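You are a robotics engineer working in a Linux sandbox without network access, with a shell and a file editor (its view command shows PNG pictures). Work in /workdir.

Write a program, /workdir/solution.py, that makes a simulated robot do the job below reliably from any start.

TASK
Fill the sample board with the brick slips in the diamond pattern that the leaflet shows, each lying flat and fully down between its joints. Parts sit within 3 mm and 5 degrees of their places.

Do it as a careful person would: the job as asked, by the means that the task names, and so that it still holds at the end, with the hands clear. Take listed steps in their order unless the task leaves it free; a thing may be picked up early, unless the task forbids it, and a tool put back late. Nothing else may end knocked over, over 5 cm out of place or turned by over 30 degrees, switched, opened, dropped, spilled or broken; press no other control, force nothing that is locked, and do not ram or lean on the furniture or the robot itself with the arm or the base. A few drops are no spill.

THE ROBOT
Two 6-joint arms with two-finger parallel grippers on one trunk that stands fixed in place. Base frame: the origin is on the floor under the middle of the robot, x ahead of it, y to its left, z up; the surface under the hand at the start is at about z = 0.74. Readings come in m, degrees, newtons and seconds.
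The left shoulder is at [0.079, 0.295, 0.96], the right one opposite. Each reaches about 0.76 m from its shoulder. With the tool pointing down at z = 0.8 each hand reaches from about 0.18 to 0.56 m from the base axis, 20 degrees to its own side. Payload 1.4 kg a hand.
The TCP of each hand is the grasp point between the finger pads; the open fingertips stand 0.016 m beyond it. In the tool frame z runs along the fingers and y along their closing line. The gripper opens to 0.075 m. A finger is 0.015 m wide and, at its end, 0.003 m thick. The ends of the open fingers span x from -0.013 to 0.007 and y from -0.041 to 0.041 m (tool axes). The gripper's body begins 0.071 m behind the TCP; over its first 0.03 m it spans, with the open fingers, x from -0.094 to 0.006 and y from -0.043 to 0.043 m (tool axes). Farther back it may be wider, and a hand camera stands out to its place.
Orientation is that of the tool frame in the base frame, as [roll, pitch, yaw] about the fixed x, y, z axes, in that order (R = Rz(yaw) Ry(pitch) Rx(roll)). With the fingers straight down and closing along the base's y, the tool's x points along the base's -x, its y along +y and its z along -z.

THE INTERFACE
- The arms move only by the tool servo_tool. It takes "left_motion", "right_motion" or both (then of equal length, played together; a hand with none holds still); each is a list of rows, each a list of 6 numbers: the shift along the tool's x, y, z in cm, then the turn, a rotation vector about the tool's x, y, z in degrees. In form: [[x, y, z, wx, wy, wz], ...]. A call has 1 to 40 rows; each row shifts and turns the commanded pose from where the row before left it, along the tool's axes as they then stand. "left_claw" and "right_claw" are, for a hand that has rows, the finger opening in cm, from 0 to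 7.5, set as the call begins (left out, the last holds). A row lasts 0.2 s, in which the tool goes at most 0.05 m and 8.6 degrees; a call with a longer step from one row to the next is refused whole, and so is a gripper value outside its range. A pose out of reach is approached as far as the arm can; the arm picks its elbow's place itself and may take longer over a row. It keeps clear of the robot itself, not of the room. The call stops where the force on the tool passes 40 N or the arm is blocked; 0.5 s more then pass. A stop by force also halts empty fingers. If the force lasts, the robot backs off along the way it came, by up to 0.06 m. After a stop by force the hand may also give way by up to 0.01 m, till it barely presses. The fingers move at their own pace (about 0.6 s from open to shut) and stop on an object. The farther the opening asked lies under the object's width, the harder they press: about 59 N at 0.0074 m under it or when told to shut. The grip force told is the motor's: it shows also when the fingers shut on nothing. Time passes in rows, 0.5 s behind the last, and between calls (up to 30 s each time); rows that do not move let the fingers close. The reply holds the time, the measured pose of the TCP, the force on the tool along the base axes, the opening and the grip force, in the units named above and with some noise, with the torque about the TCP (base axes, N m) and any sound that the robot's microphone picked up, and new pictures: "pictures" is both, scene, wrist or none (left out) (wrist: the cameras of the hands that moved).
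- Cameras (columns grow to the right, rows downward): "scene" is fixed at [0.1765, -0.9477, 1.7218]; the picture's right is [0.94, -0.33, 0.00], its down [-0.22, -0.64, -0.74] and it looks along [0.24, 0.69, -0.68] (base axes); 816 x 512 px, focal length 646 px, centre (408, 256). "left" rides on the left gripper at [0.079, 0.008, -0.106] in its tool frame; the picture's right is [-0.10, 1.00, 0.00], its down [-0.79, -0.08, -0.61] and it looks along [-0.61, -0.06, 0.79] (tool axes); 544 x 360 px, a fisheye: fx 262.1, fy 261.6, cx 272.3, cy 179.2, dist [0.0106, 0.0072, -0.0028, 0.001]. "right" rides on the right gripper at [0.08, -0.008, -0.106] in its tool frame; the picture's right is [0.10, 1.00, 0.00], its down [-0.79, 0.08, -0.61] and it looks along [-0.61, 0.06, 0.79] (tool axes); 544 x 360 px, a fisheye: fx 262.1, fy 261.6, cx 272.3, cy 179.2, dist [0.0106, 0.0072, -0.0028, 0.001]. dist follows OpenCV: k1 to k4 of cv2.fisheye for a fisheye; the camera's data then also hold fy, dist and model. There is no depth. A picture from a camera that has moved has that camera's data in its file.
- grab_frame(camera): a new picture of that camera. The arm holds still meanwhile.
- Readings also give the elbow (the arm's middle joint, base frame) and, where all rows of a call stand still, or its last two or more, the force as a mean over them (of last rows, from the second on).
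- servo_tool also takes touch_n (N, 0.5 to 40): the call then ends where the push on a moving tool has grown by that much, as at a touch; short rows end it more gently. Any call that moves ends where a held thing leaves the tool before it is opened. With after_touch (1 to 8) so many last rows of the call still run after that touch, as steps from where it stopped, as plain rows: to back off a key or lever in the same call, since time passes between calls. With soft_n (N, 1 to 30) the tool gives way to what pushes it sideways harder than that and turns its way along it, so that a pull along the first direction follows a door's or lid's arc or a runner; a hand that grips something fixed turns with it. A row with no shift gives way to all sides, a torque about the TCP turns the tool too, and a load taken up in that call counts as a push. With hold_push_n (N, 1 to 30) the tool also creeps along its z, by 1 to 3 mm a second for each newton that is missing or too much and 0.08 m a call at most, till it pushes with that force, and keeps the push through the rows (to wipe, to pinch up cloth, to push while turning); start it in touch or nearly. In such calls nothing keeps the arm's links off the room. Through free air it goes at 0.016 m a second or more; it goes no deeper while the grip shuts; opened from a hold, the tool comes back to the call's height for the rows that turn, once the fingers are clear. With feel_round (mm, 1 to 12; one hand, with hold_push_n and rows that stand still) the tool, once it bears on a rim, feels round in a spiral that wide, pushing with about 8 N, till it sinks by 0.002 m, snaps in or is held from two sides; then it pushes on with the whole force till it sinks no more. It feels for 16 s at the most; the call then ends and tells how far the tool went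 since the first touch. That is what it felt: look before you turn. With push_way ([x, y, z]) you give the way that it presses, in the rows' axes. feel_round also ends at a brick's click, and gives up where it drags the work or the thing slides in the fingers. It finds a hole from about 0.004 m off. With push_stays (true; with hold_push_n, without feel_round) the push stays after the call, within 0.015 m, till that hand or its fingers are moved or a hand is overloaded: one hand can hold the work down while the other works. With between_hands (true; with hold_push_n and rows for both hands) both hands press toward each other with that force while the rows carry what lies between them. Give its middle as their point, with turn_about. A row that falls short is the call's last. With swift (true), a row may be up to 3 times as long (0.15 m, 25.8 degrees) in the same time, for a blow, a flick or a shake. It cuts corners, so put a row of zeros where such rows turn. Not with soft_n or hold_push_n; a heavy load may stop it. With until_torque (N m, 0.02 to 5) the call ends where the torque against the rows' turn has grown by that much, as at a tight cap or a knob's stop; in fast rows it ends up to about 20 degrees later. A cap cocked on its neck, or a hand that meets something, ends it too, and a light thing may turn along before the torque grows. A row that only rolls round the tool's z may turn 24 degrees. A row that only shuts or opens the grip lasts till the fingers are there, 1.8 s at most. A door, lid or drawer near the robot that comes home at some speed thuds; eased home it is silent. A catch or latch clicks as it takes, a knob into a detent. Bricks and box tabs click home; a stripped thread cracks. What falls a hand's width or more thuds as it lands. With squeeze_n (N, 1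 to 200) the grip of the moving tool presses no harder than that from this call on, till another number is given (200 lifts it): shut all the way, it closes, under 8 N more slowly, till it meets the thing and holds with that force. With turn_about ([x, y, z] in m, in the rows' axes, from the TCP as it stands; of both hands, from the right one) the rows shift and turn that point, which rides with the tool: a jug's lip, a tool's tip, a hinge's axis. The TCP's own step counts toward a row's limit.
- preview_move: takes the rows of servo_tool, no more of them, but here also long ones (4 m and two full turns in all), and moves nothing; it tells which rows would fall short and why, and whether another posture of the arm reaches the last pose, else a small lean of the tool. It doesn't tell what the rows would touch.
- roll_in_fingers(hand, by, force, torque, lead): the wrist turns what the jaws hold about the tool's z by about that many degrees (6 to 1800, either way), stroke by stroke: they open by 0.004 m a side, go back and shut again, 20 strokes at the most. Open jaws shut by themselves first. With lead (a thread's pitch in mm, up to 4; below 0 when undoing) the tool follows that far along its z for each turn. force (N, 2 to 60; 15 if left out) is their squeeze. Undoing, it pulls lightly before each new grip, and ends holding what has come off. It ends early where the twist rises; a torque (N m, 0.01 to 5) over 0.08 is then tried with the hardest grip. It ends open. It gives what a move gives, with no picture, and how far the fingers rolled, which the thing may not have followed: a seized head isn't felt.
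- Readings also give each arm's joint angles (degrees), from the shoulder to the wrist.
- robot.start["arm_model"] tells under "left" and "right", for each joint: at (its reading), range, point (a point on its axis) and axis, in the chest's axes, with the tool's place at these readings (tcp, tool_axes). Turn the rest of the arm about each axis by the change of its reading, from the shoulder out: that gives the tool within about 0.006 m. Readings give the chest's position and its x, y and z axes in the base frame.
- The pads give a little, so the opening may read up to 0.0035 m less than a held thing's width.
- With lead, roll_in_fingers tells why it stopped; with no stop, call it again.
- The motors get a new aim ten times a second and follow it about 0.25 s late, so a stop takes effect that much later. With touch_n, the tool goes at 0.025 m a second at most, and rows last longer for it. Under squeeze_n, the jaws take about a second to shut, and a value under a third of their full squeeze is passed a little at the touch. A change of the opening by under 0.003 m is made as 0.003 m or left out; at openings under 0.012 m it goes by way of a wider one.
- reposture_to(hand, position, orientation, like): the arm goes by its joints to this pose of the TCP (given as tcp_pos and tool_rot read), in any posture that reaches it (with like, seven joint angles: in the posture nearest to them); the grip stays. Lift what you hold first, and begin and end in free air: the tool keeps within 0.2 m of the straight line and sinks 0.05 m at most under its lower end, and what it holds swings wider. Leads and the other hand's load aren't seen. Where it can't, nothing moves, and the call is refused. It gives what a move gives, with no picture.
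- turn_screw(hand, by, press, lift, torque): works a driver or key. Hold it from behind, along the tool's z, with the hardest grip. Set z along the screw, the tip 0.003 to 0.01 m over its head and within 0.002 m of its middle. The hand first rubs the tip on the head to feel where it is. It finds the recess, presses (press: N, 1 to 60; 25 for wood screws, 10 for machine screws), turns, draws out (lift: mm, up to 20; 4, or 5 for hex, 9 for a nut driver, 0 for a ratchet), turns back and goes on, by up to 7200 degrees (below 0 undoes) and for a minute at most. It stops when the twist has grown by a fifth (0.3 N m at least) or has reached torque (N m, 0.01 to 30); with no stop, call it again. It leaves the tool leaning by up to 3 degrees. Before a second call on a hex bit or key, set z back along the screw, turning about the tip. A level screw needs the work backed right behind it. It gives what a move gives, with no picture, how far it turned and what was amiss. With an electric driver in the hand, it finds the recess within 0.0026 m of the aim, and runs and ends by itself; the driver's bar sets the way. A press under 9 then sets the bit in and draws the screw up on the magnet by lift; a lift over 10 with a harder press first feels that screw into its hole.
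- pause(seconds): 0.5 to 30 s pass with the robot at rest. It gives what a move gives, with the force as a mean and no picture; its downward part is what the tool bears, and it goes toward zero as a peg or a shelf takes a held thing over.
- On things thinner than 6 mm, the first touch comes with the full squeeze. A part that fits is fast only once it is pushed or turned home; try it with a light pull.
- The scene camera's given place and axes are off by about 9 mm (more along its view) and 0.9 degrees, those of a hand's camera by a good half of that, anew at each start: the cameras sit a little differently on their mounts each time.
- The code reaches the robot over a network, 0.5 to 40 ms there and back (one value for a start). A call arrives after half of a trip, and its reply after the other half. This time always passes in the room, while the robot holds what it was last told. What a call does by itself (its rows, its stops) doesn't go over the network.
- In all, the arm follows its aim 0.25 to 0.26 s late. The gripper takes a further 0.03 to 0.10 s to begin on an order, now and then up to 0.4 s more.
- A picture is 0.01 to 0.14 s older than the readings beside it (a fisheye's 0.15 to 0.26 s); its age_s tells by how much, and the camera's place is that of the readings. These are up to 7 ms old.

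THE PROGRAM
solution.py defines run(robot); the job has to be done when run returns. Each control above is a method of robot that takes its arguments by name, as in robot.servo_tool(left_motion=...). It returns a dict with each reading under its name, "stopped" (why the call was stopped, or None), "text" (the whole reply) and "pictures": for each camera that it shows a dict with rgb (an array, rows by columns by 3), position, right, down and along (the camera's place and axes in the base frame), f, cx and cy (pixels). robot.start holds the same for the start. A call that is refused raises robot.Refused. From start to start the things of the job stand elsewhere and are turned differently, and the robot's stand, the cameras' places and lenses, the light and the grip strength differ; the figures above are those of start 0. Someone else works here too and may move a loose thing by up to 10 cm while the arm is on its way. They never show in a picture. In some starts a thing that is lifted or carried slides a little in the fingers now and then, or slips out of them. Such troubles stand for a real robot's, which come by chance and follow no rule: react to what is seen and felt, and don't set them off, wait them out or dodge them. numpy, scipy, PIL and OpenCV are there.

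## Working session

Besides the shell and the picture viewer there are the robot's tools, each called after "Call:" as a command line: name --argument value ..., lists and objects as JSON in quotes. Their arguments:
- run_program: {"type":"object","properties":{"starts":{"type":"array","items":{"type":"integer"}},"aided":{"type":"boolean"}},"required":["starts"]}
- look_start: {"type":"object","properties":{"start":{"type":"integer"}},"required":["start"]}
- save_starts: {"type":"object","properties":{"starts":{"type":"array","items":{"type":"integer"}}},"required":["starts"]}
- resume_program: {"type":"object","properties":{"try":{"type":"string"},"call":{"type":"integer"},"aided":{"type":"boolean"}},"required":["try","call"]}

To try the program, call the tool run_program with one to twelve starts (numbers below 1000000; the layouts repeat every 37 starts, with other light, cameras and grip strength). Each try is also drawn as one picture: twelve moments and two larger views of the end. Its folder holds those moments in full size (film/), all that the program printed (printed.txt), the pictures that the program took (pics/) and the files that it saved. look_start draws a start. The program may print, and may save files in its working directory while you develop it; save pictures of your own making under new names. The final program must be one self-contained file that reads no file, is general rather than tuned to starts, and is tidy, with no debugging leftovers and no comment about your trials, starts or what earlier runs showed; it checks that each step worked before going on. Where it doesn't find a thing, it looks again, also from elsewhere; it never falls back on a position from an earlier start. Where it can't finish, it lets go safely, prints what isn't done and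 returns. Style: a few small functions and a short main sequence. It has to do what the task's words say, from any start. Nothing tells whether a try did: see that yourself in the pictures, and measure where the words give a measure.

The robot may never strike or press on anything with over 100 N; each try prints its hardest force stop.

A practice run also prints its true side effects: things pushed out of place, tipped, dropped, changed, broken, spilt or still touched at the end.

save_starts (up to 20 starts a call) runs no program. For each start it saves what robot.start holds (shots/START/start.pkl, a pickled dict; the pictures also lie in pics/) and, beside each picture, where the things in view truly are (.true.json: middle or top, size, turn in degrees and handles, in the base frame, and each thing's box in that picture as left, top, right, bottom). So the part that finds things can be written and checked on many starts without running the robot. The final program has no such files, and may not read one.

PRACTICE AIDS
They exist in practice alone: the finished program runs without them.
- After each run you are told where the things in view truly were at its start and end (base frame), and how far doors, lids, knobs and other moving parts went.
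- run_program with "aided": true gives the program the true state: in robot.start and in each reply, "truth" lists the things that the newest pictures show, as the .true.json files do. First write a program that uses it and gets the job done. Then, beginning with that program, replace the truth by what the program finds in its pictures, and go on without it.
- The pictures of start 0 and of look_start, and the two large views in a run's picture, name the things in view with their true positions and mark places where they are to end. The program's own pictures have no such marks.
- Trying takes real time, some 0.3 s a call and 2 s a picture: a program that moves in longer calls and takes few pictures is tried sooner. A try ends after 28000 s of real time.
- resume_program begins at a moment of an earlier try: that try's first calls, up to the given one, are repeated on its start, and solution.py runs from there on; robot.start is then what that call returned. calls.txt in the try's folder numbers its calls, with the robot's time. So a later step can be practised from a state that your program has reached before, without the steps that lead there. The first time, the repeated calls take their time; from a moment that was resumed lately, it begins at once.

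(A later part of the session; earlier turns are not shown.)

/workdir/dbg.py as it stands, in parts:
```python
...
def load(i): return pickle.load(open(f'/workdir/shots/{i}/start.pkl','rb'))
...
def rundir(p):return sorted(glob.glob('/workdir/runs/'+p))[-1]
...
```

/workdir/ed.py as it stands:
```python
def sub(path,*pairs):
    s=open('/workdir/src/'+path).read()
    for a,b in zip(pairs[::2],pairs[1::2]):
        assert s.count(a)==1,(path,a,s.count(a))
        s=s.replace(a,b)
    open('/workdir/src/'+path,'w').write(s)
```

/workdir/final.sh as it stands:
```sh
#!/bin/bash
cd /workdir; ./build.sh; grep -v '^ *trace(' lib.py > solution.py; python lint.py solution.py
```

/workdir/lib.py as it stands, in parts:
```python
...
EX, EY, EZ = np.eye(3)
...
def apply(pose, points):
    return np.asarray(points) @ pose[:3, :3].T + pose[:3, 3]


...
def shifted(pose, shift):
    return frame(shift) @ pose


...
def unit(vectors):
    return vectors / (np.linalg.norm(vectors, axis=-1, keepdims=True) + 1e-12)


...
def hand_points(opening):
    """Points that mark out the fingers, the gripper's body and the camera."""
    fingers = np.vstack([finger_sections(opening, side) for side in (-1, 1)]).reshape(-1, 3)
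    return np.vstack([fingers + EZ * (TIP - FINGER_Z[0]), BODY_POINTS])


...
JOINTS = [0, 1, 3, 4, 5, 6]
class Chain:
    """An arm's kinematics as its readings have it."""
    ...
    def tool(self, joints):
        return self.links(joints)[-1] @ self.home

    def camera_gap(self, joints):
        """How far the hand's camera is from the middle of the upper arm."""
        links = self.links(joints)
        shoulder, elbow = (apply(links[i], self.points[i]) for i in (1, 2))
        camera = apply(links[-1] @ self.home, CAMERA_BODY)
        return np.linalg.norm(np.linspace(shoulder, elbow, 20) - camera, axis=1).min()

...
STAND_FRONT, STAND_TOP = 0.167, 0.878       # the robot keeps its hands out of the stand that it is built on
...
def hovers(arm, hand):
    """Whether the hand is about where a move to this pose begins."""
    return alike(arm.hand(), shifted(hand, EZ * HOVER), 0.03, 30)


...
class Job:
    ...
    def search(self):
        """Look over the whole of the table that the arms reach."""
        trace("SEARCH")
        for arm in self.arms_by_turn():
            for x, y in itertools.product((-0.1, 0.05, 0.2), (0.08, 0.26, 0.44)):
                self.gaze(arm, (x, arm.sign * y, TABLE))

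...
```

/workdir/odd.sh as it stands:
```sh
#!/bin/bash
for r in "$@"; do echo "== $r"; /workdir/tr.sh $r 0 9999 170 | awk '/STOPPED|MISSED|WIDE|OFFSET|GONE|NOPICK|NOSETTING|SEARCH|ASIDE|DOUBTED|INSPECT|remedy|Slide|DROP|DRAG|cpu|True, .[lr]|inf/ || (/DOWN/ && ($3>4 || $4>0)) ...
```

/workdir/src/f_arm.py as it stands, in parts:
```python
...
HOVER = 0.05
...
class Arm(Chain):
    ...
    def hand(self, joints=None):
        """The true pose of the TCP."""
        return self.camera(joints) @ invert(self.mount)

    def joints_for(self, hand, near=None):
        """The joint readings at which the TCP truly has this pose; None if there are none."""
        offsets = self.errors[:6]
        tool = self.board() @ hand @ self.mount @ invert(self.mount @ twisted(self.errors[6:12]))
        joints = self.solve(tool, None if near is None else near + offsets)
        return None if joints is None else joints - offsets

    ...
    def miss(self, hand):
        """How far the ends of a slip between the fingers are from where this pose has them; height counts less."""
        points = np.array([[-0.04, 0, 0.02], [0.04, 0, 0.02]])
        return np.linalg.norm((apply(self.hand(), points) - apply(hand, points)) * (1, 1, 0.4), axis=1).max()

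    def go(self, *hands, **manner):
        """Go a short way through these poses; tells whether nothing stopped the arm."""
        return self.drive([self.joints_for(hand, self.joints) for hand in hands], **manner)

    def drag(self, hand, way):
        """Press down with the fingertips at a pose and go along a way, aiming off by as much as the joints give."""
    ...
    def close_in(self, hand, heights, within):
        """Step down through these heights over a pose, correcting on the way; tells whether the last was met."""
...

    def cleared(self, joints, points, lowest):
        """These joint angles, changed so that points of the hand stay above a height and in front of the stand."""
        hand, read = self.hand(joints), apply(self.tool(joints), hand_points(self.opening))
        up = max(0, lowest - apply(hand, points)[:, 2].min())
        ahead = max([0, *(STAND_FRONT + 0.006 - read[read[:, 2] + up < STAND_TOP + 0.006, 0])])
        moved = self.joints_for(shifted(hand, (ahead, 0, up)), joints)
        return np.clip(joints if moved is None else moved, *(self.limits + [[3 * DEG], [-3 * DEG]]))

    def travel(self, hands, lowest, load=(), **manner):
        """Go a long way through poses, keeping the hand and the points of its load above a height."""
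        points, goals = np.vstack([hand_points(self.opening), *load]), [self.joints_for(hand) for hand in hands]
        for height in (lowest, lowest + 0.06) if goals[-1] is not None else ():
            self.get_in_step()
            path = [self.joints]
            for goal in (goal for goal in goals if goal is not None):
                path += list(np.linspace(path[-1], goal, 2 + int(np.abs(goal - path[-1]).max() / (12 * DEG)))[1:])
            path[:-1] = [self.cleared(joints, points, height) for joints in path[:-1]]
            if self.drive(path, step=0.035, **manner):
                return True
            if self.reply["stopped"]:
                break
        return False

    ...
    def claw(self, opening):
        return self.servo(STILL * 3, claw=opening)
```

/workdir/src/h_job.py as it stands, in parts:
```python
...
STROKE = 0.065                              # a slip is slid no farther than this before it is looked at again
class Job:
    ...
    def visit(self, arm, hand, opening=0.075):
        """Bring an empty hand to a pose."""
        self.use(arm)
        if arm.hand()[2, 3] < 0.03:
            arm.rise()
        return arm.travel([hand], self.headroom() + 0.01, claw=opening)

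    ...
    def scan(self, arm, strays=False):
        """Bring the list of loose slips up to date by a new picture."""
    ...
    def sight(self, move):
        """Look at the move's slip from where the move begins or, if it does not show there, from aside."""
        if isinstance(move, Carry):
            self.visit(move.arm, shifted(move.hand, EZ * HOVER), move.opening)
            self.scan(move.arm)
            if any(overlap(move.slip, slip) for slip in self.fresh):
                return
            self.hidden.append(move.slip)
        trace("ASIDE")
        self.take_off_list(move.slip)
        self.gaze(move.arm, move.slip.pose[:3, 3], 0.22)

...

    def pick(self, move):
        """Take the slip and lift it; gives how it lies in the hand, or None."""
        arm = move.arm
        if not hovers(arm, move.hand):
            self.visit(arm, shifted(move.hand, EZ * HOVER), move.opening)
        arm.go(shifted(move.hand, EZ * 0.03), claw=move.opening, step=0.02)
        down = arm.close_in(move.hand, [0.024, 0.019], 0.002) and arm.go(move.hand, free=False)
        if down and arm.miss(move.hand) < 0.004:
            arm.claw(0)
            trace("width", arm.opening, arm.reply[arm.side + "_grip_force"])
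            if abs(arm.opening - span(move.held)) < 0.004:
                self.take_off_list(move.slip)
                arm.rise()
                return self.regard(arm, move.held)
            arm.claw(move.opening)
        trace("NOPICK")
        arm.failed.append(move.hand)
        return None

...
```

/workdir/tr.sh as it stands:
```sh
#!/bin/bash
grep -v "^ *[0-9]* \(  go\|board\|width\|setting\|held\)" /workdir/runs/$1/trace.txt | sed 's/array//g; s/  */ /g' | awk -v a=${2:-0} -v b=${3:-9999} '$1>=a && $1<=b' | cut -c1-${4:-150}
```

Call:
run_program --starts '[93,118,84,83,74,91]'

```text
start 93: the program ran to its end; ended at 1035 s after 517 calls; force stops 0; side effects: none; picture: runs/033_start93/film.png
truly, at the start (base frame, m): red brick slip middle [0.512, -0.251, 0.75], turned -180.0 degrees; yellow brick slip middle [0.29, 0.464, 0.75], turned -86.0 degrees; red brick slip middle [0.183, -0.366, 0.75], turned -101.0 degrees; red half slip middle [0.495, -0.349, 0.75], turned -72.0 degrees; grey brick slip middle [0.299, 0.315, 0.75], turned -90.0 degrees; grey brick slip middle [0.278, -0.232, 0.75], turned -95.0 degrees; red half slip middle [0.444, 0.453, 0.75], turned -89.0 degrees; grey brick slip middle [0.279, -0.395, 0.75], turned 59.0 degrees; grey brick slip middle [0.378, -0.221, 0.75], turned -108.0 degrees; red half slip middle [0.378, -0.331, 0.75], turned -90.0 degrees; grey brick slip middle [0.462, 0.331, 0.75], turned -103.0 degrees; grey brick slip middle [0.198, -0.231, 0.75], turned -87.0 degrees; red half slip middle [0.364, 0.431, 0.75], turned -78.0 degrees; red brick slip middle [0.37, 0.308, 0.75], turned -93.0 degrees; yellow brick slip middle [0.186, 0.323, 0.75], turned -80.0 degrees; red brick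 slip middle [0.19, 0.462, 0.75], turned -103.0 degrees
truly, at the end (base frame, m): red brick slip middle [0.446, -0.061, 0.762], turned -90.0 degrees; yellow brick slip middle [0.446, 0.05, 0.762], turned 90.0 degrees; red brick slip middle [0.204, 0.161, 0.762], turned 90.0 degrees; red half slip middle [0.385, -0.087, 0.762], turned 89.0 degrees; grey brick slip middle [0.385, 0.104, 0.762], turned -90.0 degrees; grey brick slip middle [0.266, -0.004, 0.762], turned 90.0 degrees; red half slip middle [0.385, 0.188, 0.762], turned 90.0 degrees; grey brick slip middle [0.326, 0.16, 0.762], turned -90.0 degrees; grey brick slip middle [0.326, -0.06, 0.762], turned -90.0 degrees; red half slip middle [0.266, -0.088, 0.762], turned 90.0 degrees; grey brick slip middle [0.385, -0.006, 0.762], turned -90.0 degrees; grey brick slip middle [0.265, 0.105, 0.762], turned 90.0 degrees; red half slip middle [0.265, 0.187, 0.762], turned -89.0 degrees; red brick slip middle [0.206, -0.06, 0.762], turned -90.0 degrees; yellow brick slip middle [0.205, 0.051, 0.762], turned -90.0 degrees; red brick slip middle [0.446, 0.159, 0.762], turned 90.0 degrees
A move was refused: it found no way there; nothing moved

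start 118: the program ran to its end; ended at 1224 s after 614 calls; force stops 0; side effects: none; picture: runs/033_start118/film.png
truly, at the start (base frame, m): red brick slip middle [0.504, -0.214, 0.75], turned -105.0 degrees; yellow brick slip middle [0.297, 0.458, 0.75], turned -81.0 degrees; red brick slip middle [0.184, -0.353, 0.75], turned -107.0 degrees; red half slip middle [0.472, -0.36, 0.75], turned -72.0 degrees; grey brick slip middle [0.283, 0.325, 0.75], turned -97.0 degrees; grey brick slip middle [0.297, -0.201, 0.75], turned -85.0 degrees; red half slip middle [0.543, 0.353, 0.75], turned -94.0 degrees; grey brick slip middle [0.279, -0.359, 0.75], turned -92.0 degrees; grey brick slip middle [0.377, -0.197, 0.75], turned -88.0 degrees; red half slip middle [0.363, -0.313, 0.75], turned -92.0 degrees; grey brick slip middle [0.442, 0.303, 0.75], turned -86.0 degrees; grey brick slip middle [0.197, -0.211, 0.75], turned -84.0 degrees; red half slip middle [0.431, 0.406, 0.75], turned -105.0 degrees; red brick slip middle [0.36, 0.33, 0.75], turned -92.0 degrees; yellow brick slip middle [0.198, 0.301, 0.75], turned -80.0 degrees; red brick slip middle [0.182, 0.474, 0.75], turned -68.0 degrees
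truly, at the end (base frame, m): red brick slip middle [0.445, -0.06, 0.762], turned 90.0 degrees; yellow brick slip middle [0.445, 0.05, 0.762], turned -90.0 degrees; red brick slip middle [0.205, -0.06, 0.762], turned -90.0 degrees; red half slip middle [0.384, -0.087, 0.762], turned 90.0 degrees; grey brick slip middle [0.385, 0.105, 0.762], turned -90.0 degrees; grey brick slip middle [0.325, 0.159, 0.762], turned -90.0 degrees; red half slip middle [0.385, 0.187, 0.762], turned 90.0 degrees; grey brick slip middle [0.265, -0.005, 0.762], turned 89.0 degrees; grey brick slip middle [0.324, -0.059, 0.762], turned 90.0 degrees; red half slip middle [0.265, 0.188, 0.762], turned 90.0 degrees; grey brick slip middle [0.385, -0.005, 0.762], turned -90.0 degrees; grey brick slip middle [0.264, 0.105, 0.762], turned 90.0 degrees; red half slip middle [0.265, -0.087, 0.762], turned 90.0 degrees; red brick slip middle [0.446, 0.16, 0.762], turned -90.0 degrees; yellow brick slip middle [0.206, 0.05, 0.762], turned -90.0 degrees; red brick slip middle [0.204, 0.161, 0.762], turned -90.0 degrees
A move was refused: it found no way there; nothing moved
A move was refused: it found no way there; nothing moved

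start 84: the program ran to its end; ended at 1136 s after 494 calls; force stops 0; side effects: none; picture: runs/033_start84/film.png
truly, at the start (base frame, m): red brick slip middle [0.688, -0.213, 0.75], turned -73.0 degrees; yellow brick slip middle [0.448, 0.475, 0.75], turned -97.0 degrees; red brick slip middle [0.333, -0.364, 0.75], turned -98.0 degrees; red half slip middle [0.639, -0.341, 0.75], turned -106.0 degrees; grey brick slip middle [0.435, 0.323, 0.75], turned -108.0 degrees; grey brick slip middle [0.449, -0.223, 0.75], turned -89.0 degrees; red half slip middle [0.596, 0.467, 0.75], turned -89.0 degrees; grey brick slip middle [0.435, -0.353, 0.75], turned -105.0 degrees; grey brick slip middle [0.554, -0.218, 0.75], turned -79.0 degrees; red half slip middle [0.532, -0.371, 0.75], turned 134.0 degrees; grey brick slip middle [0.608, 0.301, 0.75], turned -96.0 degrees; grey brick slip middle [0.362, -0.219, 0.75], turned -88.0 degrees; red half slip middle [0.524, 0.457, 0.75], turned -92.0 degrees; red brick slip middle [0.526, 0.305, 0.75], turned -79.0 degrees; yellow brick slip middle [0.322, 0.306, 0.75], turned -102.0 degrees; red brick slip middle [0.33, 0.48, 0.75], turned -68.0 degrees
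truly, at the end (base frame, m): red brick slip middle [0.355, 0.16, 0.762], turned 90.0 degrees; yellow brick slip middle [0.595, 0.05, 0.762], turned 90.0 degrees; red brick slip middle [0.595, -0.06, 0.762], turned -90.0 degrees; red half slip middle [0.415, 0.187, 0.762], turned -89.0 degrees; grey brick slip middle [0.536, 0.105, 0.762], turned 90.0 degrees; grey brick slip middle [0.476, -0.06, 0.762], turned 90.0 degrees; red half slip middle [0.415, -0.088, 0.762], turned -90.0 degrees; grey brick slip middle [0.415, -0.005, 0.762], turned 89.0 degrees; grey brick slip middle [0.536, -0.004, 0.762], turned 90.0 degrees; red half slip middle [0.535, -0.087, 0.762], turned -90.0 degrees; grey brick slip middle [0.475, 0.16, 0.762], turned -90.0 degrees; grey brick slip middle [0.415, 0.105, 0.762], turned -90.0 degrees; red half slip middle [0.534, 0.187, 0.762], turned -90.0 degrees; red brick slip middle [0.595, 0.16, 0.762], turned 90.0 degrees; yellow brick slip middle [0.355, 0.05, 0.762], turned -90.0 degrees; red brick slip middle [0.355, -0.06, 0.762], turned -90.0 degrees

start 83: the program ran to its end; ended at 954 s after 437 calls; force stops 0; side effects: none; picture: runs/033_start83/film.png
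truly, at the start (base frame, m): red brick slip middle [0.649, -0.266, 0.75], turned 115.0 degrees; yellow brick slip middle [0.447, 0.43, 0.75], turned -88.0 degrees; red brick slip middle [0.325, -0.432, 0.75], turned -73.0 degrees; red half slip middle [0.603, -0.426, 0.75], turned -87.0 degrees; grey brick slip middle [0.433, 0.293, 0.75], turned -83.0 degrees; grey brick slip middle [0.438, -0.267, 0.75], turned -73.0 degrees; red half slip middle [0.604, 0.419, 0.75], turned -64.0 degrees; grey brick slip middle [0.423, -0.425, 0.75], turned -75.0 degrees; grey brick slip middle [0.544, -0.28, 0.75], turned -79.0 degrees; red half slip middle [0.53, -0.411, 0.75], turned -83.0 degrees; grey brick slip middle [0.607, 0.272, 0.75], turned -107.0 degrees; grey brick slip middle [0.332, -0.274, 0.75], turned -110.0 degrees; red half slip middle [0.527, 0.371, 0.75], turned -88.0 degrees; red brick slip middle [0.517, 0.257, 0.75], turned -89.0 degrees; yellow brick slip middle [0.314, 0.254, 0.75], turned -85.0 degrees; red brick slip middle [0.342, 0.436, 0.75], turned -84.0 degrees
truly, at the end (base frame, m): red brick slip middle [0.354, 0.11, 0.762], turned -90.0 degrees; yellow brick slip middle [0.596, 0.0, 0.762], turned 90.0 degrees; red brick slip middle [0.595, -0.109, 0.762], turned -90.0 degrees; red half slip middle [0.415, -0.137, 0.762], turned -90.0 degrees; grey brick slip middle [0.535, 0.055, 0.762], turned 90.0 degrees; grey brick slip middle [0.475, -0.111, 0.762], turned -90.0 degrees; red half slip middle [0.416, 0.138, 0.762], turned -90.0 degrees; grey brick slip middle [0.416, -0.054, 0.762], turned 90.0 degrees; grey brick slip middle [0.536, -0.056, 0.762], turned -90.0 degrees; red half slip middle [0.535, -0.137, 0.762], turned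 -91.0 degrees; grey brick slip middle [0.474, 0.11, 0.762], turned -90.0 degrees; grey brick slip middle [0.415, 0.056, 0.762], turned -90.0 degrees; red half slip middle [0.535, 0.137, 0.762], turned 90.0 degrees; red brick slip middle [0.595, 0.109, 0.762], turned 90.0 degrees; yellow brick slip middle [0.355, 0.0, 0.762], turned -90.0 degrees; red brick slip middle [0.355, -0.11, 0.762], turned 90.0 degrees

start 74: the program ran to its end; ended at 1043 s after 469 calls; force stops 0; side effects: none; picture: runs/033_start74/film.png
truly, at the start (base frame, m): red brick slip middle [0.615, -0.226, 0.75], turned -92.0 degrees; yellow brick slip middle [0.446, 0.476, 0.75], turned -101.0 degrees; red brick slip middle [0.332, -0.382, 0.75], turned -109.0 degrees; red half slip middle [0.604, -0.348, 0.75], turned -94.0 degrees; grey brick slip middle [0.448, 0.336, 0.75], turned -86.0 degrees; grey brick slip middle [0.431, -0.213, 0.75], turned -82.0 degrees; red half slip middle [0.593, 0.447, 0.75], turned -74.0 degrees; grey brick slip middle [0.446, -0.386, 0.75], turned -97.0 degrees; grey brick slip middle [0.515, -0.233, 0.75], turned 84.0 degrees; red half slip middle [0.532, -0.331, 0.75], turned -95.0 degrees; grey brick slip middle [0.649, 0.324, 0.75], turned -95.0 degrees; grey brick slip middle [0.316, -0.223, 0.75], turned -92.0 degrees; red half slip middle [0.522, 0.452, 0.75], turned -92.0 degrees; red brick slip middle [0.557, 0.312, 0.75], turned -92.0 degrees; yellow brick slip middle [0.32, 0.299, 0.75], turned -94.0 degrees; red brick slip middle [0.326, 0.438, 0.75], turned -82.0 degrees
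truly, at the end (base frame, m): red brick slip middle [0.356, 0.161, 0.762], turned -90.0 degrees; yellow brick slip middle [0.596, 0.051, 0.762], turned -90.0 degrees; red brick slip middle [0.595, -0.059, 0.762], turned -90.0 degrees; red half slip middle [0.415, -0.087, 0.762], turned -90.0 degrees; grey brick slip middle [0.535, 0.106, 0.762], turned -90.0 degrees; grey brick slip middle [0.415, -0.004, 0.762], turned 90.0 degrees; red half slip middle [0.416, 0.188, 0.762], turned -90.0 degrees; grey brick slip middle [0.474, -0.059, 0.762], turned 90.0 degrees; grey brick slip middle [0.536, -0.005, 0.762], turned 90.0 degrees; red half slip middle [0.534, -0.088, 0.762], turned 90.0 degrees; grey brick slip middle [0.415, 0.105, 0.762], turned -90.0 degrees; grey brick slip middle [0.474, 0.16, 0.762], turned -90.0 degrees; red half slip middle [0.535, 0.188, 0.762], turned -90.0 degrees; red brick slip middle [0.595, 0.16, 0.762], turned 90.0 degrees; yellow brick slip middle [0.355, 0.05, 0.762], turned -90.0 degrees; red brick slip middle [0.355, -0.06, 0.762], turned 90.0 degrees

start 91: the program ran to its end; ended at 907 s after 432 calls; force stops 0; side effects: none; picture: runs/033_start91/film.png
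truly, at the start (base frame, m): red brick slip middle [0.563, -0.201, 0.75], turned -90.0 degrees; yellow brick slip middle [0.384, 0.448, 0.75], turned -81.0 degrees; red brick slip middle [0.313, -0.385, 0.75], turned -88.0 degrees; red half slip middle [0.576, -0.33, 0.75], turned -69.0 degrees; grey brick slip middle [0.398, 0.321, 0.75], turned -95.0 degrees; grey brick slip middle [0.387, -0.227, 0.75], turned -90.0 degrees; red half slip middle [0.677, 0.417, 0.75], turned -60.0 degrees; grey brick slip middle [0.403, -0.369, 0.75], turned -92.0 degrees; grey brick slip middle [0.462, -0.221, 0.75], turned -82.0 degrees; red half slip middle [0.49, -0.354, 0.75], turned -86.0 degrees; grey brick slip middle [0.569, 0.325, 0.75], turned -95.0 degrees; grey brick slip middle [0.286, -0.228, 0.75], turned -93.0 degrees; red half slip middle [0.53, 0.443, 0.75], turned -96.0 degrees; red brick slip middle [0.479, 0.313, 0.75], turned -89.0 degrees; yellow brick slip middle [0.308, 0.307, 0.75], turned -91.0 degrees; red brick slip middle [0.287, 0.448, 0.75], turned -83.0 degrees
truly, at the end (base frame, m): red brick slip middle [0.546, -0.06, 0.762], turned -90.0 degrees; yellow brick slip middle [0.546, 0.05, 0.762], turned 90.0 degrees; red brick slip middle [0.305, -0.06, 0.762], turned 90.0 degrees; red half slip middle [0.485, -0.087, 0.762], turned 90.0 degrees; grey brick slip middle [0.425, 0.16, 0.762], turned -90.0 degrees; grey brick slip middle [0.365, -0.004, 0.762], turned 90.0 degrees; red half slip middle [0.366, 0.188, 0.762], turned -90.0 degrees; grey brick slip middle [0.424, -0.059, 0.762], turned 90.0 degrees; grey brick slip middle [0.485, -0.005, 0.762], turned 90.0 degrees; red half slip middle [0.365, -0.087, 0.762], turned 90.0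 degrees; grey brick slip middle [0.486, 0.104, 0.762], turned -90.0 degrees; grey brick slip middle [0.365, 0.104, 0.762], turned -90.0 degrees; red half slip middle [0.486, 0.188, 0.762], turned -89.0 degrees; red brick slip middle [0.546, 0.16, 0.762], turned 90.0 degrees; yellow brick slip middle [0.305, 0.05, 0.762], turned -90.0 degrees; red brick slip middle [0.305, 0.16, 0.762], turned -90.0 degrees
```

```bash
cd /workdir && ./odd.sh 033_start93 033_start118 | grep -v "DRAG\|ASIDE\|Slide" | cut -c1-175;  ./odd.sh 033_start84 033_start83 033_start74 033_start91 | grep -v "DRAG\|ASIDE\|Slide" | cut -c1-120
```

```text
== 033_start93
117 NOPICK
222 NOPICK
298 STOPPED None ["right hand out of reach, approached as far as the arm can: row 13 (row 13: the arm would meet the robot's body; short by 0.021 m and 0.0 degrees)"]
310 STOPPED None ["right hand out of reach, approached as far as the arm can: row 13 (row 13: the arm would meet the robot's body; short by 0.003 m and 6.0 degrees)"]
381 STOPPED None ["left hand out of reach, approached as far as the arm can: row 19 (row 19: the arm would meet the robot's body; short by 0.005 m and 6.0 degrees)"]
435 STOPPED None ["right hand out of reach, approached as far as the arm can: row 22 (row 22: the arm would meet the robot's body; short by 0.013 m and 5.0 degrees)"]
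439 STOPPED None ["right hand out of reach, approached as far as the arm can: row 7 (row 7: the arm would meet the robot's body; short by 0.002 m and 4.0 degrees)"]
443 STOPPED None ["right hand out of reach, approached as far as the arm can: row 6 (row 6: the arm would meet the robot's body; short by 0.002 m and 8.0 degrees)"]
444 STOPPED None ["right hand out of reach, approached as far as the arm can: row 2 (row 2: the arm would meet the robot's body; short by 0.016 m and 8.0 degrees)"]
445 STOPPED None ["right hand out of reach, approached as far as the arm can: row 2 (row 2: the arm would meet the robot's body; short by 0.009 m and 4.0 degrees)"]
457 CHOSE red 4 3.862 ('Carry', True, 'right', ([ -81. , -391.2, -11.2, 0.2, -0.3, 81.6]))
459 CHOSE red 4 3.364 ('Carry', True, 'right', ([ -81.9, -391.4, -13.1, 0. , 0. , 81.4]))
504 INSPECT
518 cpu 172.538
== 033_start118
 76 DOWN 7.484 0 [-0. 0.7 0. ]
281 STOPPED None ["right hand out of reach, approached as far as the arm can: row 12 (row 12: the arm would meet the robot's body; short by 0.004 m and 0.0 degrees)"]
292 STOPPED None ["right hand out of reach, approached as far as the arm can: row 12 (row 12: the arm would meet the robot's body; short by 0.004 m and 7.0 degrees)"]
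294 STOPPED None ["right hand out of reach, approached as far as the arm can: row 3 (row 3: the arm would meet the robot's body; short by 0.002 m and 5.0 degrees)"]
299 STOPPED None ["right hand out of reach, approached as far as the arm can: row 4 (row 4: the arm would meet the robot's body; short by 0.005 m and 6.0 degrees)"]
301 STOPPED None ["right hand out of reach, approached as far as the arm can: row 3 (row 3: the arm would meet the robot's body; short by 0.004 m and 6.0 degrees)"]
304 STOPPED None ["right hand out of reach, approached as far as the arm can: row 3 (row 3: the arm would meet the robot's body; short by 0.006 m and 7.0 degrees)"]
306 STOPPED None ["right hand out of reach, approached as far as the arm can: row 3 (row 3: the arm would meet the robot's body; short by 0.005 m and 7.0 degrees)"]
309 STOPPED None ["right hand out of reach, approached as far as the arm can: row 3 (row 3: the arm would meet the robot's body; short by 0.006 m and 7.0 degrees)"]
311 STOPPED None ["right hand out of reach, approached as far as the arm can: row 3 (row 3: the arm would meet the robot's body; short by 0.004 m and 7.0 degrees)"]
314 STOPPED None ["right hand out of reach, approached as far as the arm can: row 3 (row 3: the arm would meet the robot's body; short by 0.006 m and 7.0 degrees)"]
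316 STOPPED None ["right hand out of reach, approached as far as the arm can: row 3 (row 3: the arm would meet the robot's body; short by 0.005 m and 7.0 degrees)"]
319 STOPPED None ["right hand out of reach, approached as far as the arm can: row 3 (row 3: the arm would meet the robot's body; short by 0.006 m and 7.0 degrees)"]
321 STOPPED None ["right hand out of reach, approached as far as the arm can: row 3 (row 3: the arm would meet the robot's body; short by 0.005 m and 7.0 degrees)"]
324 STOPPED None ["right hand out of reach, approached as far as the arm can: row 3 (row 3: the arm would meet the robot's body; short by 0.006 m and 7.0 degrees)"]
326 STOPPED None ["right hand out of reach, approached as far as the arm can: row 3 (row 3: the arm would meet the robot's body; short by 0.005 m and 7.0 degrees)"]
329 STOPPED None ["right hand out of reach, approached as far as the arm can: row 3 (row 3: the arm would meet the robot's body; short by 0.006 m and 7.0 degrees)"]
331 STOPPED None ["right hand out of reach, approached as far as the arm can: row 3 (row 3: the arm would meet the robot's body; short by 0.004 m and 7.0 degrees)"]
334 STOPPED None ["right hand out of reach, approached as far as the arm can: row 3 (row 3: the arm would meet the robot's body; short by 0.006 m and 7.0 degrees)"]
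336 STOPPED None ["right hand out of reach, approached as far as the arm can: row 3 (row 3: the arm would meet the robot's body; short by 0.004 m and 7.0 degrees)"]
339 STOPPED None ["right hand out of reach, approached as far as the arm can: row 3 (row 3: the arm would meet the robot's body; short by 0.006 m and 7.0 degrees)"]
341 STOPPED None ["right hand out of reach, approached as far as the arm can: row 3 (row 3: the arm would meet the robot's body; short by 0.004 m and 7.0 degrees)"]
344 STOPPED None ["right hand out of reach, approached as far as the arm can: row 3 (row 3: the arm would meet the robot's body; short by 0.006 m and 7.0 degrees)"]
346 STOPPED None ["right hand out of reach, approached as far as the arm can: row 3 (row 3: the arm would meet the robot's body; short by 0.004 m and 7.0 degrees)"]
349 STOPPED None ["right hand out of reach, approached as far as the arm can: row 3 (row 3: the arm would meet the robot's body; short by 0.006 m and 7.0 degrees)"]
351 STOPPED None ["right hand out of reach, approached as far as the arm can: row 3 (row 3: the arm would meet the robot's body; short by 0.004 m and 7.0 degrees)"]
354 STOPPED None ["right hand out of reach, approached as far as the arm can: row 3 (row 3: the arm would meet the robot's body; short by 0.006 m and 7.0 degrees)"]
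356 STOPPED None ["right hand out of reach, approached as far as the arm can: row 3 (row 3: the arm would meet the robot's body; short by 0.005 m and 7.0 degrees)"]
359 STOPPED None ["right hand out of reach, approached as far as the arm can: row 3 (row 3: the arm would meet the robot's body; short by 0.006 m and 7.0 degrees)"]
361 STOPPED None ["right hand out of reach, approached as far as the arm can: row 3 (row 3: the arm would meet the robot's body; short by 0.004 m and 7.0 degrees)"]
364 STOPPED None ["right hand out of reach, approached as far as the arm can: row 3 (row 3: the arm would meet the robot's body; short by 0.006 m and 7.0 degrees)"]
366 STOPPED None ["right hand out of reach, approached as far as the arm can: row 3 (row 3: the arm would meet the robot's body; short by 0.005 m and 7.0 degrees)"]
369 STOPPED None ["right hand out of reach, approached as far as the arm can: row 3 (row 3: the arm would meet the robot's body; short by 0.006 m and 7.0 degrees)"]
371 STOPPED None ["right hand out of reach, approached as far as the arm can: row 3 (row 3: the arm would meet the robot's body; short by 0.005 m and 7.0 degrees)"]
374 STOPPED None ["right hand out of reach, approached as far as the arm can: row 3 (row 3: the arm would meet the robot's body; short by 0.006 m and 7.0 degrees)"]
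376 STOPPED None ["right hand out of reach, approached as far as the arm can: row 3 (row 3: the arm would meet the robot's body; short by 0.004 m and 7.0 degrees)"]
379 STOPPED None ["right hand out of reach, approached as far as the arm can: row 3 (row 3: the arm would meet the robot's body; short by 0.007 m and 7.0 degrees)"]
381 STOPPED None ["right hand out of reach, approached as far as the arm can: row 3 (row 3: the arm would meet the robot's body; short by 0.004 m and 7.0 degrees)"]
407 SEARCH
460 WIDE 0.618 217 [ 1.4 -1. 0.3 -0.1 0.3 0.1]
506 STOPPED None ["right hand out of reach, approached as far as the arm can: row 9 (row 9: the arm would meet the robot's body; short by 0.002 m and 7.0 degrees)"]
569 INSPECT
603 INSPECT
615 cpu 228.601
== 033_start84
152 NOPICK
360 DOWN 7.160 0 [-0. -1. 0.]
375 DOWN 4.950 0 [-0. -1. 0.]
440 STOPPED stopped in row 40 (right hand): the arm was blocked (hand on something outside); the commanded pose is now t
483 INSPECT
495 cpu 119.936
== 033_start83
164 NOPICK
426 INSPECT
438 cpu 86.549
== 033_start74
136 STOPPED stopped in row 30 (left hand): the held thing left the tool; the commanded pose is now the measured one []
136 NOSETTING False
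401 STOPPED stopped in row 8 (left hand): the held thing left the tool; the commanded pose is now the measured one []
402 GONE
456 INSPECT
470 cpu 112.398
== 033_start91
322 CHOSE remedy 0.334 [189.1 348.1 1. 79.6 -51. -50.4] True [ 35.6 16.4 0. ]
419 INSPECT
433 cpu 90.993
```

```bash
cd /workdir && t() { awk -v a=$2 -v b=$3 '$1>=a && $1<=b' runs/$1/trace.txt | sed 's/array//g; s/  */ /g' | grep -v "board" | cut -c1-${4:-130}; echo; }; t 033_start84 418 452 140; t 033_start91 300 340 150 | grep -v " go"; t 033_start118 276 302 | grep -v STOPPED
```

```text
418 held False 1.000 69 [ 0. 0. -0. 0. 0.1 -0. ]
419 go [ 0.3 -0.7 1. 0. 0.3 -0.1] [0.7, -0.4, -0.9]
420 go [-1.6 0.4 0.5 0.2 -0.1 -0.2] [1.2, -1.2, -2.3]
421 go [ 2.4 -2.5 1.6 -0.7 -0.4 0.2] [-0.1, 0.2, -1.6]
422 go [-2.9 3.4 -6. 0.8 0.3 -0.2] [-0.2, 1.5, -2.1]
423 go [ 0.2 0.2 2.6 0. -0.1 0. ] [0.1, -0.9, -3.3]
424 held False 1.000 69 [ 0. -0. 0. 0.1 -0. -0.1]
425 go [ 1.1 -2.4 2.2 -0.4 -0.2 0.1] [0.0, -0.9, -1.8]
426 go [ 1. -0.1 1.2 -0. -0. 0.2] [-0.3, 0.4, -0.9]
427 go [-1.9 1.5 -2.9 0.2 0.2 -0.2] [1.5, -4.2, -2.6]
428 go [ 0. 0.3 1.5 0.2 0.1 0.1] [-1.7, 3.2, -2.2]
428 off [ 0.3 -0. 14.5 0.1 -0.2 0.1]
429 go [-0.1 -0.5 3.5 -0. -0.1 -0. ] [1.8, -1.9, 2.0]
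429 DOWN -0.377 0 [-0.2 -0.1 0. ]
432 CHECK red 4 -0.110 4 0.955 False 0.164 0.168
432 CHOSE red 4 6.646 ('Slide', False, 'right', ([ 208.7, -261.5, -13.1, 0.5, -0.3, 109.5]))
432 ASIDE
435 scan 1 [('red', 212, -262, -13, 0, 0, 108)]
435 CHOSE red 4 7.138 ('Slide', False, 'right', ([ 212.3, -262.4, -13.3, -0.2, -0.2, 107.6]))
437 go [ 1.2 -1.3 0.6 -0.2 0. -0. ] [-0.1, 0.6, 1.1]
438 go [-2. 0.8 -3.9 0.2 0.4 -0.4] [1.4, -0.5, 0.1]
439 go [ 0.8 -0.5 2.6 0.2 -0.1 -0.1] [0.0, 0.7, -0.8]
440 STOPPED stopped in row 40 (right hand): the arm was blocked (hand on something outside); the commanded pose is now the measured one []
440 DRAG [-22.8 -13.8 10.6 1.2 -1.2 -0.2] [-33.9 -14.8 6.1] [-60.1 -24.9 0. ] [-0.9, 0.4, 0.5]
444 scan 1 [('red', 193, -272, -12, 0, 0, 106)]
444 CHOSE red 4 6.032 ('Slide', False, 'right', ([ 193.3, -272.5, -12.1, -0.3, -0.4, 105.6]))
446 go [-0.3 -1.2 0.1 0. 0.4 0.2] [-1.0, -1.0, 0.9]
447 go [-1.6 0.4 -4.6 0. 0.2 0.3] [0.4, -0.2, 0.0]
448 go [ 1.6 0.1 4. -0. -0.4 0.1] [-1.9, -0.5, -0.4]
449 go [ 1.9 0.3 1.8 0.2 -0.4 -0.1] [-1.0, 0.4, 1.1]
450 go [-0. 0.7 0.8 0.1 0. -0. ] [4.3, 0.9, -0.2]
452 DRAG [-0.8 8. 1.2 -1.3 -0.3 0.1] [-71.7 -0.1 -4.5] [-65. 0. 0.] [4.3, 0.0, 7.3]

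300 held False 0.873 55 [ 0.1 0. 0.2 -0.2 0.3 0.1]
305 off [ 0.4 -0.3 13.2 0. -0.1 0.1]
306 DOWN -0.395 0 [ 0.1 0.1 0. ]
309 CHECK half 3 -0.137 4 1.000 False 0.269 0.429
309 CHOSE half 3 3.079 ('Carry', False, 'left', ([251.4, 371.3, -15. , 0.1, -0.3, 120.2]))
313 scan 4 [('half', 254, 368, -13, 0, 0, 119)]
313 CHOSE half 3 6.464 ('Slide', False, 'left', ([254.5, 367.8, -13.1, -0.1, -0.1, 119.3]))
319 DRAG [34.2 26.5 -4.9 -4.4 6.6 0.2] [-101.4 -12.3 -20.6] [-65. 0. 0.] [0.2, -1.1, 5.6]
322 scan 4 [('yellow', -116, 260, -14, 0, 0, 89), ('half', 189, 348, 1, 80, -51, -50)]
322 CHOSE remedy 0.334 [189.1 348.1 1. 79.6 -51. -50.4] True [ 35.6 16.4 0. ]
332 scan 4 [('half', 219, 361, -12, 0, 0, 114), ('yellow', -114, 260, -15, 0, 0, 89)]
332 CHOSE half 3 0.851 ('Carry', False, 'left', ([219.1, 361.2, -12.3, -0.3, -0. , 114.3]))
334 scan 4 [('half', 217, 364, -13, 0, 0, 115)]
334 CHOSE half 3 0.355 ('Carry', False, 'left', ([217.2, 363.9, -13.2, -0.1, -0.4, 115. ]))
339 width 0.044 51.600

276 go [ 0.1 0.1 -0.3 -0. -0.1 0.2] [-0.1, -0.4, -0.9]
276 off [-0.1 0.1 12.7 0.1 -0. 0.2]
277 go [-0. -0.2 3.3 0.2 -0.2 -0.2] [-1.2, 0.0, 0.6]
277 DOWN -0.429 0 [ 0.1 0. 0. ]
280 CHECK grey 3 -0.055 4 0.924 False 0.115 0.049
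280 CHOSE grey 3 3.587 ('Slide', False, 'right', ([-127.8, -260.8, -13.1, 0.3, -0.5, 95.8]))
280 ASIDE
284 scan 6 [('grey', -127, -262, -12, 0, 0, 96)]
284 CHOSE grey 3 3.587 ('Slide', False, 'right', ([-126.8, -262.1, -11.6, 0.2, -0.2, 96.3]))
286 go [ 1. 1.1 0.6 0. -0.1 -0.1] [-0.2, 0.4, 1.0]
287 go [-1.4 -0.8 0.4 0.1 -0.2 0.1] [-0.5, 0.5, 0.7]
288 DRAG [-2.3 -4.1 1.2 0.7 0.1 0.2] [ 49.8 -48.4 -1.8] [ 46. -46. 0.] [-4.0, 2.6, 8.0]
291 scan 6 [('grey', -92, -301, -12, 0, 0, 93)]
291 CHOSE grey 3 0.188 ('Carry', False, 'right', ([ -92.3, -300.9, -11.8, 0.1, -0.1, 93.3]))
295 scan 6 [('grey', -93, -301, -12, 0, 0, 93), ('red', 39, -336, -11, 0, 0, 89)]
295 CHOSE grey 3 0.492 ('Carry', False, 'right', ([ -93.1, -301.2, -12. , -0.2, -0.3, 93. ]))
302 scan 6 [('grey', -93, -301, -12, 0, 0, 93)]
302 CHOSE grey 3 0.518 ('Carry', False, 'right', ([ -93.1, -301.3, -12.3, -0.3, -0.4, 93.2]))
```

```bash
cd /workdir && cat > an41.py <<'EOF'
from dbg import *
import sys,re
np.set_printoptions(precision=0,suppress=True,linewidth=200)
for run in sys.argv[1:]:
    L=pickle.load(open(rundir(run)+'/log.pkl','rb'));C={s:Chain(L[0][2],s) for s in('left','right')};last=None
    for i,(n,k,r) in enumerate(L,1):
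        if "robot's body" in r.get('text',''):
            side='left' if 'left hand out' in r['text'] else 'right';c=C[side];j=np.radians(r[side+'_joint angles'])[JOINTS]
            if last is not None and np.abs(j-last).max()<.03:continue
            last=j;P=apply(c.tool(j),hand_points(r[side+'_grip_width']));gap=np.maximum(P[:,0]-STAND_FRONT,P[:,2]-STAND_TOP).min()
            print(run[4:],i,side,np.degrees(j),'tcp',np.array(r[side+'_tcp_pos'])*1e3,'rot',np.array(r[side+'_tool_rot']),'camgap %.0f stand %.0f'%(c.camera_gap(j)*1e3,gap*1e3),len(k[side+'_motion']),re.search(r'row \d+',r['text'].split('of reach')[1]).group(0))
EOF
python an41.py 033_start93 033_start118 024_start81 018_start56 020_start81 020_start54
```

```text
start93 298 right [ 50. -10. 141.  47.  92. -41.] tcp [ 196. -188.  865.] rot [-178.    0.  -89.] camgap 122 stand 18 14 row 13
start93 310 right [ 19.  -7. 140.  45.  92.  -1.] tcp [ 224. -250.  858.] rot [-178.    2. -160.] camgap 62 stand 29 29 row 13
start93 381 left [  3.  -4. 140.  46.  90.   0.] tcp [226. 292. 850.] rot [180.  -2. 177.] camgap 63 stand 50 33 row 19
start93 435 right [-43. -12. 141.  49.  92.  39.] tcp [ 197. -398.  867.] rot [-180.    3.   97.] camgap 113 stand 19 23 row 22
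start93 439 right [-32.  -6. 143.  46.  93.  21.] tcp [ 186. -374.  845.] rot [-176.   -2.  127.] camgap 68 stand 5 15 row 7
start93 443 right [-25.  -7. 136.  57.  94.   6.] tcp [ 187. -370.  878.] rot [-175.   -6.  149.] camgap 57 stand 11 11 row 6
start118 281 right [ 48. -10. 139.  51.  91. -41.] tcp [ 195. -195.  872.] rot [-179.   -1.  -90.] camgap 123 stand 18 13 row 12
start118 292 right [ 20. -11. 140.  51.  91. -11.] tcp [ 208. -258.  871.] rot [-179.   -1. -149.] camgap 60 stand 13 29 row 12
start118 294 right [ 20. -12. 139.  53.  91. -10.] tcp [ 206. -258.  877.] rot [-179.   -1. -150.] camgap 58 stand 13 21 row 3
start118 299 right [ 18. -11. 137.  54.  91.  -5.] tcp [ 214. -256.  884.] rot [-179.    0. -157.] camgap 61 stand 25 21 row 4
start118 506 right [-28.  -4. 141.  54.  91.  19.] tcp [ 181. -351.  858.] rot [-176.   -9.  133.] camgap 66 stand 4 19 row 9
start56 361 left [ -8.   9. 139.  50.  91. -10.] tcp [183. 329. 830.] rot [-178.  -18.  178.] camgap 62 stand 4 12 row 11
start81 378 left [ 54.  30. 103.  59.  70. -32.] tcp [198.  50. 840.] rot [-157.   -1.   96.] camgap 195 stand -4 9 row 8
start81 383 right [-50.   8. 133.  54.  82.  33.] tcp [ 199. -396.  851.] rot [-179.  -16.   96.] camgap 124 stand 12 23 row 22
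start81 465 left [ 54.  30. 103.  60.  70. -32.] tcp [200.  47. 845.] rot [-157.    0.   96.] camgap 196 stand 24 40 row 1
start81 466 left [ 60.  32. 100.  60.  69. -30.] tcp [175.  25. 841.] rot [-156.   -0.   93.] camgap 199 stand -1 35 row 5
```

```bash
cd /workdir && t() { awk -v a=$2 -v b=$3 '$1>=a && $1<=b' runs/$1/trace.txt | sed 's/array//g; s/  */ /g' | grep -v "board" | cut -c1-${4:-110}; echo; }; t 033_start93 111 123; t 033_start93 217 228; t 033_start84 146 158; t 033_start83 158 170;  t 033_start74 134 146
```

```text
111 CHECK red 0 0.110 4 0.955 False 0.125 0.121
111 CHOSE grey 1 -0.255 ('Carry', False, 'left', ([127.6, 285.7, -14.1, 0.2, 0.2, 76.4]))
113 scan 12 [('grey', 133, 285, -14, 0, 0, 77), ('red', 41, 260, -13, 0, 0, 87), ('grey', -31, 267, -14, 0, 0,
113 CHOSE grey 1 -1.065 ('Carry', False, 'left', ([132.6, 284.6, -14.5, 0. , -0.1, 77.1]))
114 go [-0.2 0.6 0.9 0.1 -0. -0.1] [-0.5, 0.8, 0.3]
115 go [ 1.6 0.2 1.2 0.1 -0.2 0. ] [0.5, -1.2, 0.7]
116 go [-0.4 0.2 0.1 0. -0.1 0. ] [-0.1, -0.6, 0.7]
117 go [-3.2 -2.1 -1.4 -0.1 0.8 -0.1] [-1.8, -0.7, 0.2]
117 NOPICK
121 scan 13 [('red', 46, 258, -13, 0, 1, 86), ('grey', 137, 281, -13, 0, 0, 77), ('yellow', -138, 274, -13, 0,
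121 CHOSE grey 1 -0.400 ('Carry', False, 'left', ([137.3, 281.3, -13.4, 0. , -0. , 76.6]))
123 scan 13 [('half', 40, 383, -14, 0, 0, 102), ('grey', 137, 284, -14, 0, 0, 77), ('red', 46, 260, -14, 0, 1,
123 CHOSE grey 1 -0.965 ('Carry', False, 'left', ([137.5, 283.7, -14.2, 0.1, -0.1, 77.4]))

218 scan 9 [('grey', 55, -270, -14, 0, 0, 72), ('grey', -47, -281, -14, 0, -1, 85)]
218 CHOSE grey 2 -0.909 ('Carry', False, 'right', ([ 54.5, -270. , -13.6, 0. , 0.2, 72.3]))
219 go [ 0.1 -0.5 0.8 -0. 0.1 -0.4] [-0.3, 0.4, 0.8]
220 go [-0.2 -0.1 1.3 0.1 -0.2 0.2] [-0.3, -0.5, 0.6]
221 go [ 0.3 -0.1 -0.6 0. -0.1 0.1] [0.9, 0.9, 0.7]
222 go [-3.2 -1.9 -2.2 -0.2 0.5 0.1] [-1.3, -0.8, 0.7]
222 NOPICK
226 scan 9 [('grey', 54, -270, -13, 0, 0, 72), ('grey', -126, -281, -14, 0, -1, 94)]
226 CHOSE grey 2 -0.224 ('Carry', False, 'right', ([ 54. , -270.2, -13.1, 0. , 0. , 72.3]))
228 scan 9 [('grey', 54, -269, -14, 0, 0, 72), ('grey', -47, -280, -15, 0, -1, 85)]
228 CHOSE grey 2 -0.724 ('Carry', False, 'right', ([ 54. , -269.3, -14. , -0. , 0.2, 72.2]))

147 scan 11 [('half', 57, -424, -14, 0, 0, 134), ('red', 203, -268, -11, 0, 1, 108)]
147 CHOSE half 1 0.006 ('Carry', False, 'right', ([ 56.7, -424.1, -14.1, -0.4, 0.3, 133.9]))
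148 go [ 0.5 2.2 0.1 -0.5 -0.2 -0.3] [-3.8, 1.6, 0.3]
149 go [ 1.1 -1.3 0.7 -0.1 -0.2 -0.1] [-3.5, 0.3, -0.3]
150 go [-5.2 1.8 -5.8 0.3 1. 0.3] [-3.3, 0.0, 0.5]
151 go [ 0.5 -0.6 3.3 0.1 -0.1 0.1] [-0.4, 0.7, -1.8]
152 go [ 3.4 -0.5 3.3 -0.1 -0.7 0.2] [0.6, 0.1, 1.4]
152 NOPICK
156 scan 11 [('half', 163, -393, -14, 0, 0, 73), ('half', 56, -425, -12, 0, 0, 134), ('red', 211, -267, -14, 0
156 CHOSE half 1 0.215 ('Carry', False, 'right', ([ 56.4, -424.6, -11.5, 0. , -0.3, 133.7]))
158 scan 11 [('half', 56, -426, -14, 0, 0, 134), ('red', 203, -272, -12, 0, 1, 107)]
158 CHOSE half 1 -0.283 ('Carry', False, 'right', ([ 55.7, -426.4, -14.4, -0.4, 0.3, 133.7]))

158 scan 11 [('half', 54, -411, -13, 0, 0, 97), ('grey', -53, -426, -13, -1, 0, 105)]
158 CHOSE half 1 -0.909 ('Carry', False, 'right', ([ 54.3, -411. , -13. , -0.3, 0.4, 97.1]))
159 go [-0.5 -0.8 0.5 0.1 -0. -0.1] [-2.0, 0.8, 1.1]
160 go [-1.5 1.2 -1.1 0.3 0.6 0.3] [-0.9, 0.7, 1.1]
161 go [ 1.6 -1.6 2.3 -0.4 -0.4 -0.1] [2.1, -0.3, 0.0]
162 go [-3.1 1. -4.5 0.2 0.5 -0. ] [-3.1, 1.0, 1.2]
163 go [-0.4 0.4 -1.6 0. 0.2 -0. ] [-0.4, 0.6, -1.4]
164 go [ 3.9 -1.3 5.7 -0.3 -0.7 -0.1] [-0.6, -0.1, 0.3]
164 NOPICK
168 scan 11 [('half', 56, -412, -13, 0, 0, 98), ('half', 127, -427, -13, 0, 0, 93), ('grey', -53, -427, -12, 0
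168 CHOSE half 1 -0.229 ('Carry', False, 'right', ([ 56.4, -411.6, -13.1, -0.1, -0.2, 97.5]))
170 scan 11 [('half', 56, -414, -13, 0, 0, 97), ('half', 127, -429, -13, 0, 0, 93), ('grey', -53, -429, -13, -
170 CHOSE half 1 -0.729 ('Carry', False, 'right', ([ 56.4, -413.7, -12.8, -0.3, 0.4, 97.1]))

135 held False 0.873 71 [-0.3 0.1 -3.2 0.1 0.3 0.4]
136 STOPPED stopped in row 30 (left hand): the held thing left the tool; the commanded pose is now the measure
136 NOSETTING False
141 scan 12 [('grey', 33, 99, 11, -2, 1, 54)]
141 CHOSE grey 1 -3.236 ('Carry', False, 'left', ([32.8, 99.2, 11.3, -2. , 0.8, 53.7]))
143 scan 12 [('yellow', -154, 249, -13, 0, 0, 86), ('grey', 33, 100, 11, 1, 2, 54)]
143 CHOSE grey 1 -3.718 ('Carry', False, 'left', ([ 32.6, 99.5, 11.2, 1.3, 2.1, 53.7]))
144 go [-0.8 -0.3 1.3 0. -0.2 -0.1] [-3.5, 0.1, -0.8]
145 go [ 0.5 0.9 -1.2 0. 0.3 0.1] [-0.9, -0.7, -0.9]
146 go [ 2.3 -0.4 1.2 -0.2 -0.5 0.1] [3.1, -1.1, 0.2]
```

```bash
cd /workdir && cat > /tmp/e9.py <<'EOF'
import sys; sys.path.insert(0,'/workdir')
from ed import sub
sub('f_arm.py',
'''    def cleared(self, joints, points, lowest):
        """These joint angles, changed so that points of the hand stay above a height and in front of the stand."""
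''','''    def cleared(self, joints, points, lowest, wider=0.0):
        """These joint angles, changed so that points of the hand stay above a height and clear of the robot."""
''',
'''        moved = self.joints_for(shifted(hand, (ahead, 0, up)), joints)
''','''        outward = unit((self.tool(joints)[:3, 3] - self.points[0]) * (1, 1, 0))
        wider += 1.5 * max(0, 0.075 - self.camera_gap(joints))
        moved = self.joints_for(shifted(hand, wider * outward + (ahead, 0, up)), joints)
''',
'''        for height in (lowest, lowest + 0.06) if goals[-1] is not None else ():
''','''        for higher, wider in ((0, 0), (0, 0.04), (0.06, 0.04)) if goals[-1] is not None else ():
''',
'self.cleared(joints, points, height) for','self.cleared(joints, points, lowest + higher, wider) for')
sub('h_job.py',
'''            self.visit(move.arm, shifted(move.hand, EZ * HOVER), move.opening)
            self.scan(move.arm)
''','''            if not self.visit(move.arm, shifted(move.hand, EZ * HOVER), move.opening):
                move.arm.failed.append(move.hand)
            self.scan(move.arm)
''',
'''        if not hovers(arm, move.hand):
            self.visit(arm, shifted(move.hand, EZ * HOVER), move.opening)
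        arm.go(shifted(move.hand, EZ * 0.03), claw=move.opening, step=0.02)
        down = arm.close_in(move.hand, [0.024, 0.019], 0.002) and arm.go(move.hand, free=False)
        if down and arm.miss(move.hand) < 0.004:
            arm.claw(0)
''','''        if self.approach(move, 0.03, move.opening) and arm.reach_down(move.hand):
            arm.claw(0)
''',
'''    def pick(self, move):''','''    def approach(self, move, height, opening):
        """Bring the hand to a height over the move's pose; tells whether it has come near."""
        if not hovers(move.arm, move.hand) or abs(move.arm.opening - opening) > 0.02:
            self.visit(move.arm, shifted(move.hand, EZ * HOVER), opening)
        near = hovers(move.arm, move.hand)
        if near:
            move.arm.go(shifted(move.hand, EZ * height), claw=opening, step=0.02)
        return near

    def pick(self, move):''',
'''        arm = move.arm
        self.visit(arm, shifted(move.hand, EZ * HOVER), 0)
        arm.go(shifted(move.hand, EZ * 0.02), step=0.02)
        if move.push and arm.close_in(move.hand, [0.012, 0.002], 0.0015):
            arm.go(move.hand, shifted(move.hand, move.way), step=0.003, free=False)
        elif not move.push and arm.close_in(move.hand, [0.012], 0.002):
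            arm.drag(move.hand, min(np.linalg.norm(move.way) + 0.008, STROKE) * unit(move.way))
''','''        arm, steps = move.arm, ([0.012, 0.002], 0.0015) if move.push else ([0.012], 0.002)
        if self.approach(move, 0.02, 0) and arm.close_in(move.hand, *steps):
            if move.push:
                arm.go(move.hand, shifted(move.hand, move.way), step=0.003, free=False)
            else:
                arm.drag(move.hand, min(np.linalg.norm(move.way) + 0.008, STROKE) * unit(move.way))
''')
sub('f_arm.py',
'''    def cleared(''','''    def reach_down(self, hand):
        """Take the open fingers down to a pose; tells whether they have got there."""
        return (self.close_in(hand, [0.024, 0.019], 0.002) and self.go(hand, free=False)
                and max(self.miss(hand), abs(self.hand()[2, 3] - hand[2, 3])) < 0.006)

    def cleared(''')
EOF
python /tmp/e9.py; ./final.sh; ./mk.sh; grep -n "STOPPED\|refused" runs/033_start118/printed.txt; python - <<'EOF'
import sys; sys.path.insert(0,'/workdir')
from dbg import *
for run in('033_start93','033_start118'):
    L=pickle.load(open(rundir(run)+'/log.pkl','rb'))
    print(run,[i for i,(n,k,r) in enumerate(L,1) if 'refused' in r])
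EOF
```

```text
1458 lines
1:A move was refused: it found no way there; nothing moved
2:A move was refused: it found no way there; nothing moved
033_start93 [440]
033_start118 [296, 507]
```

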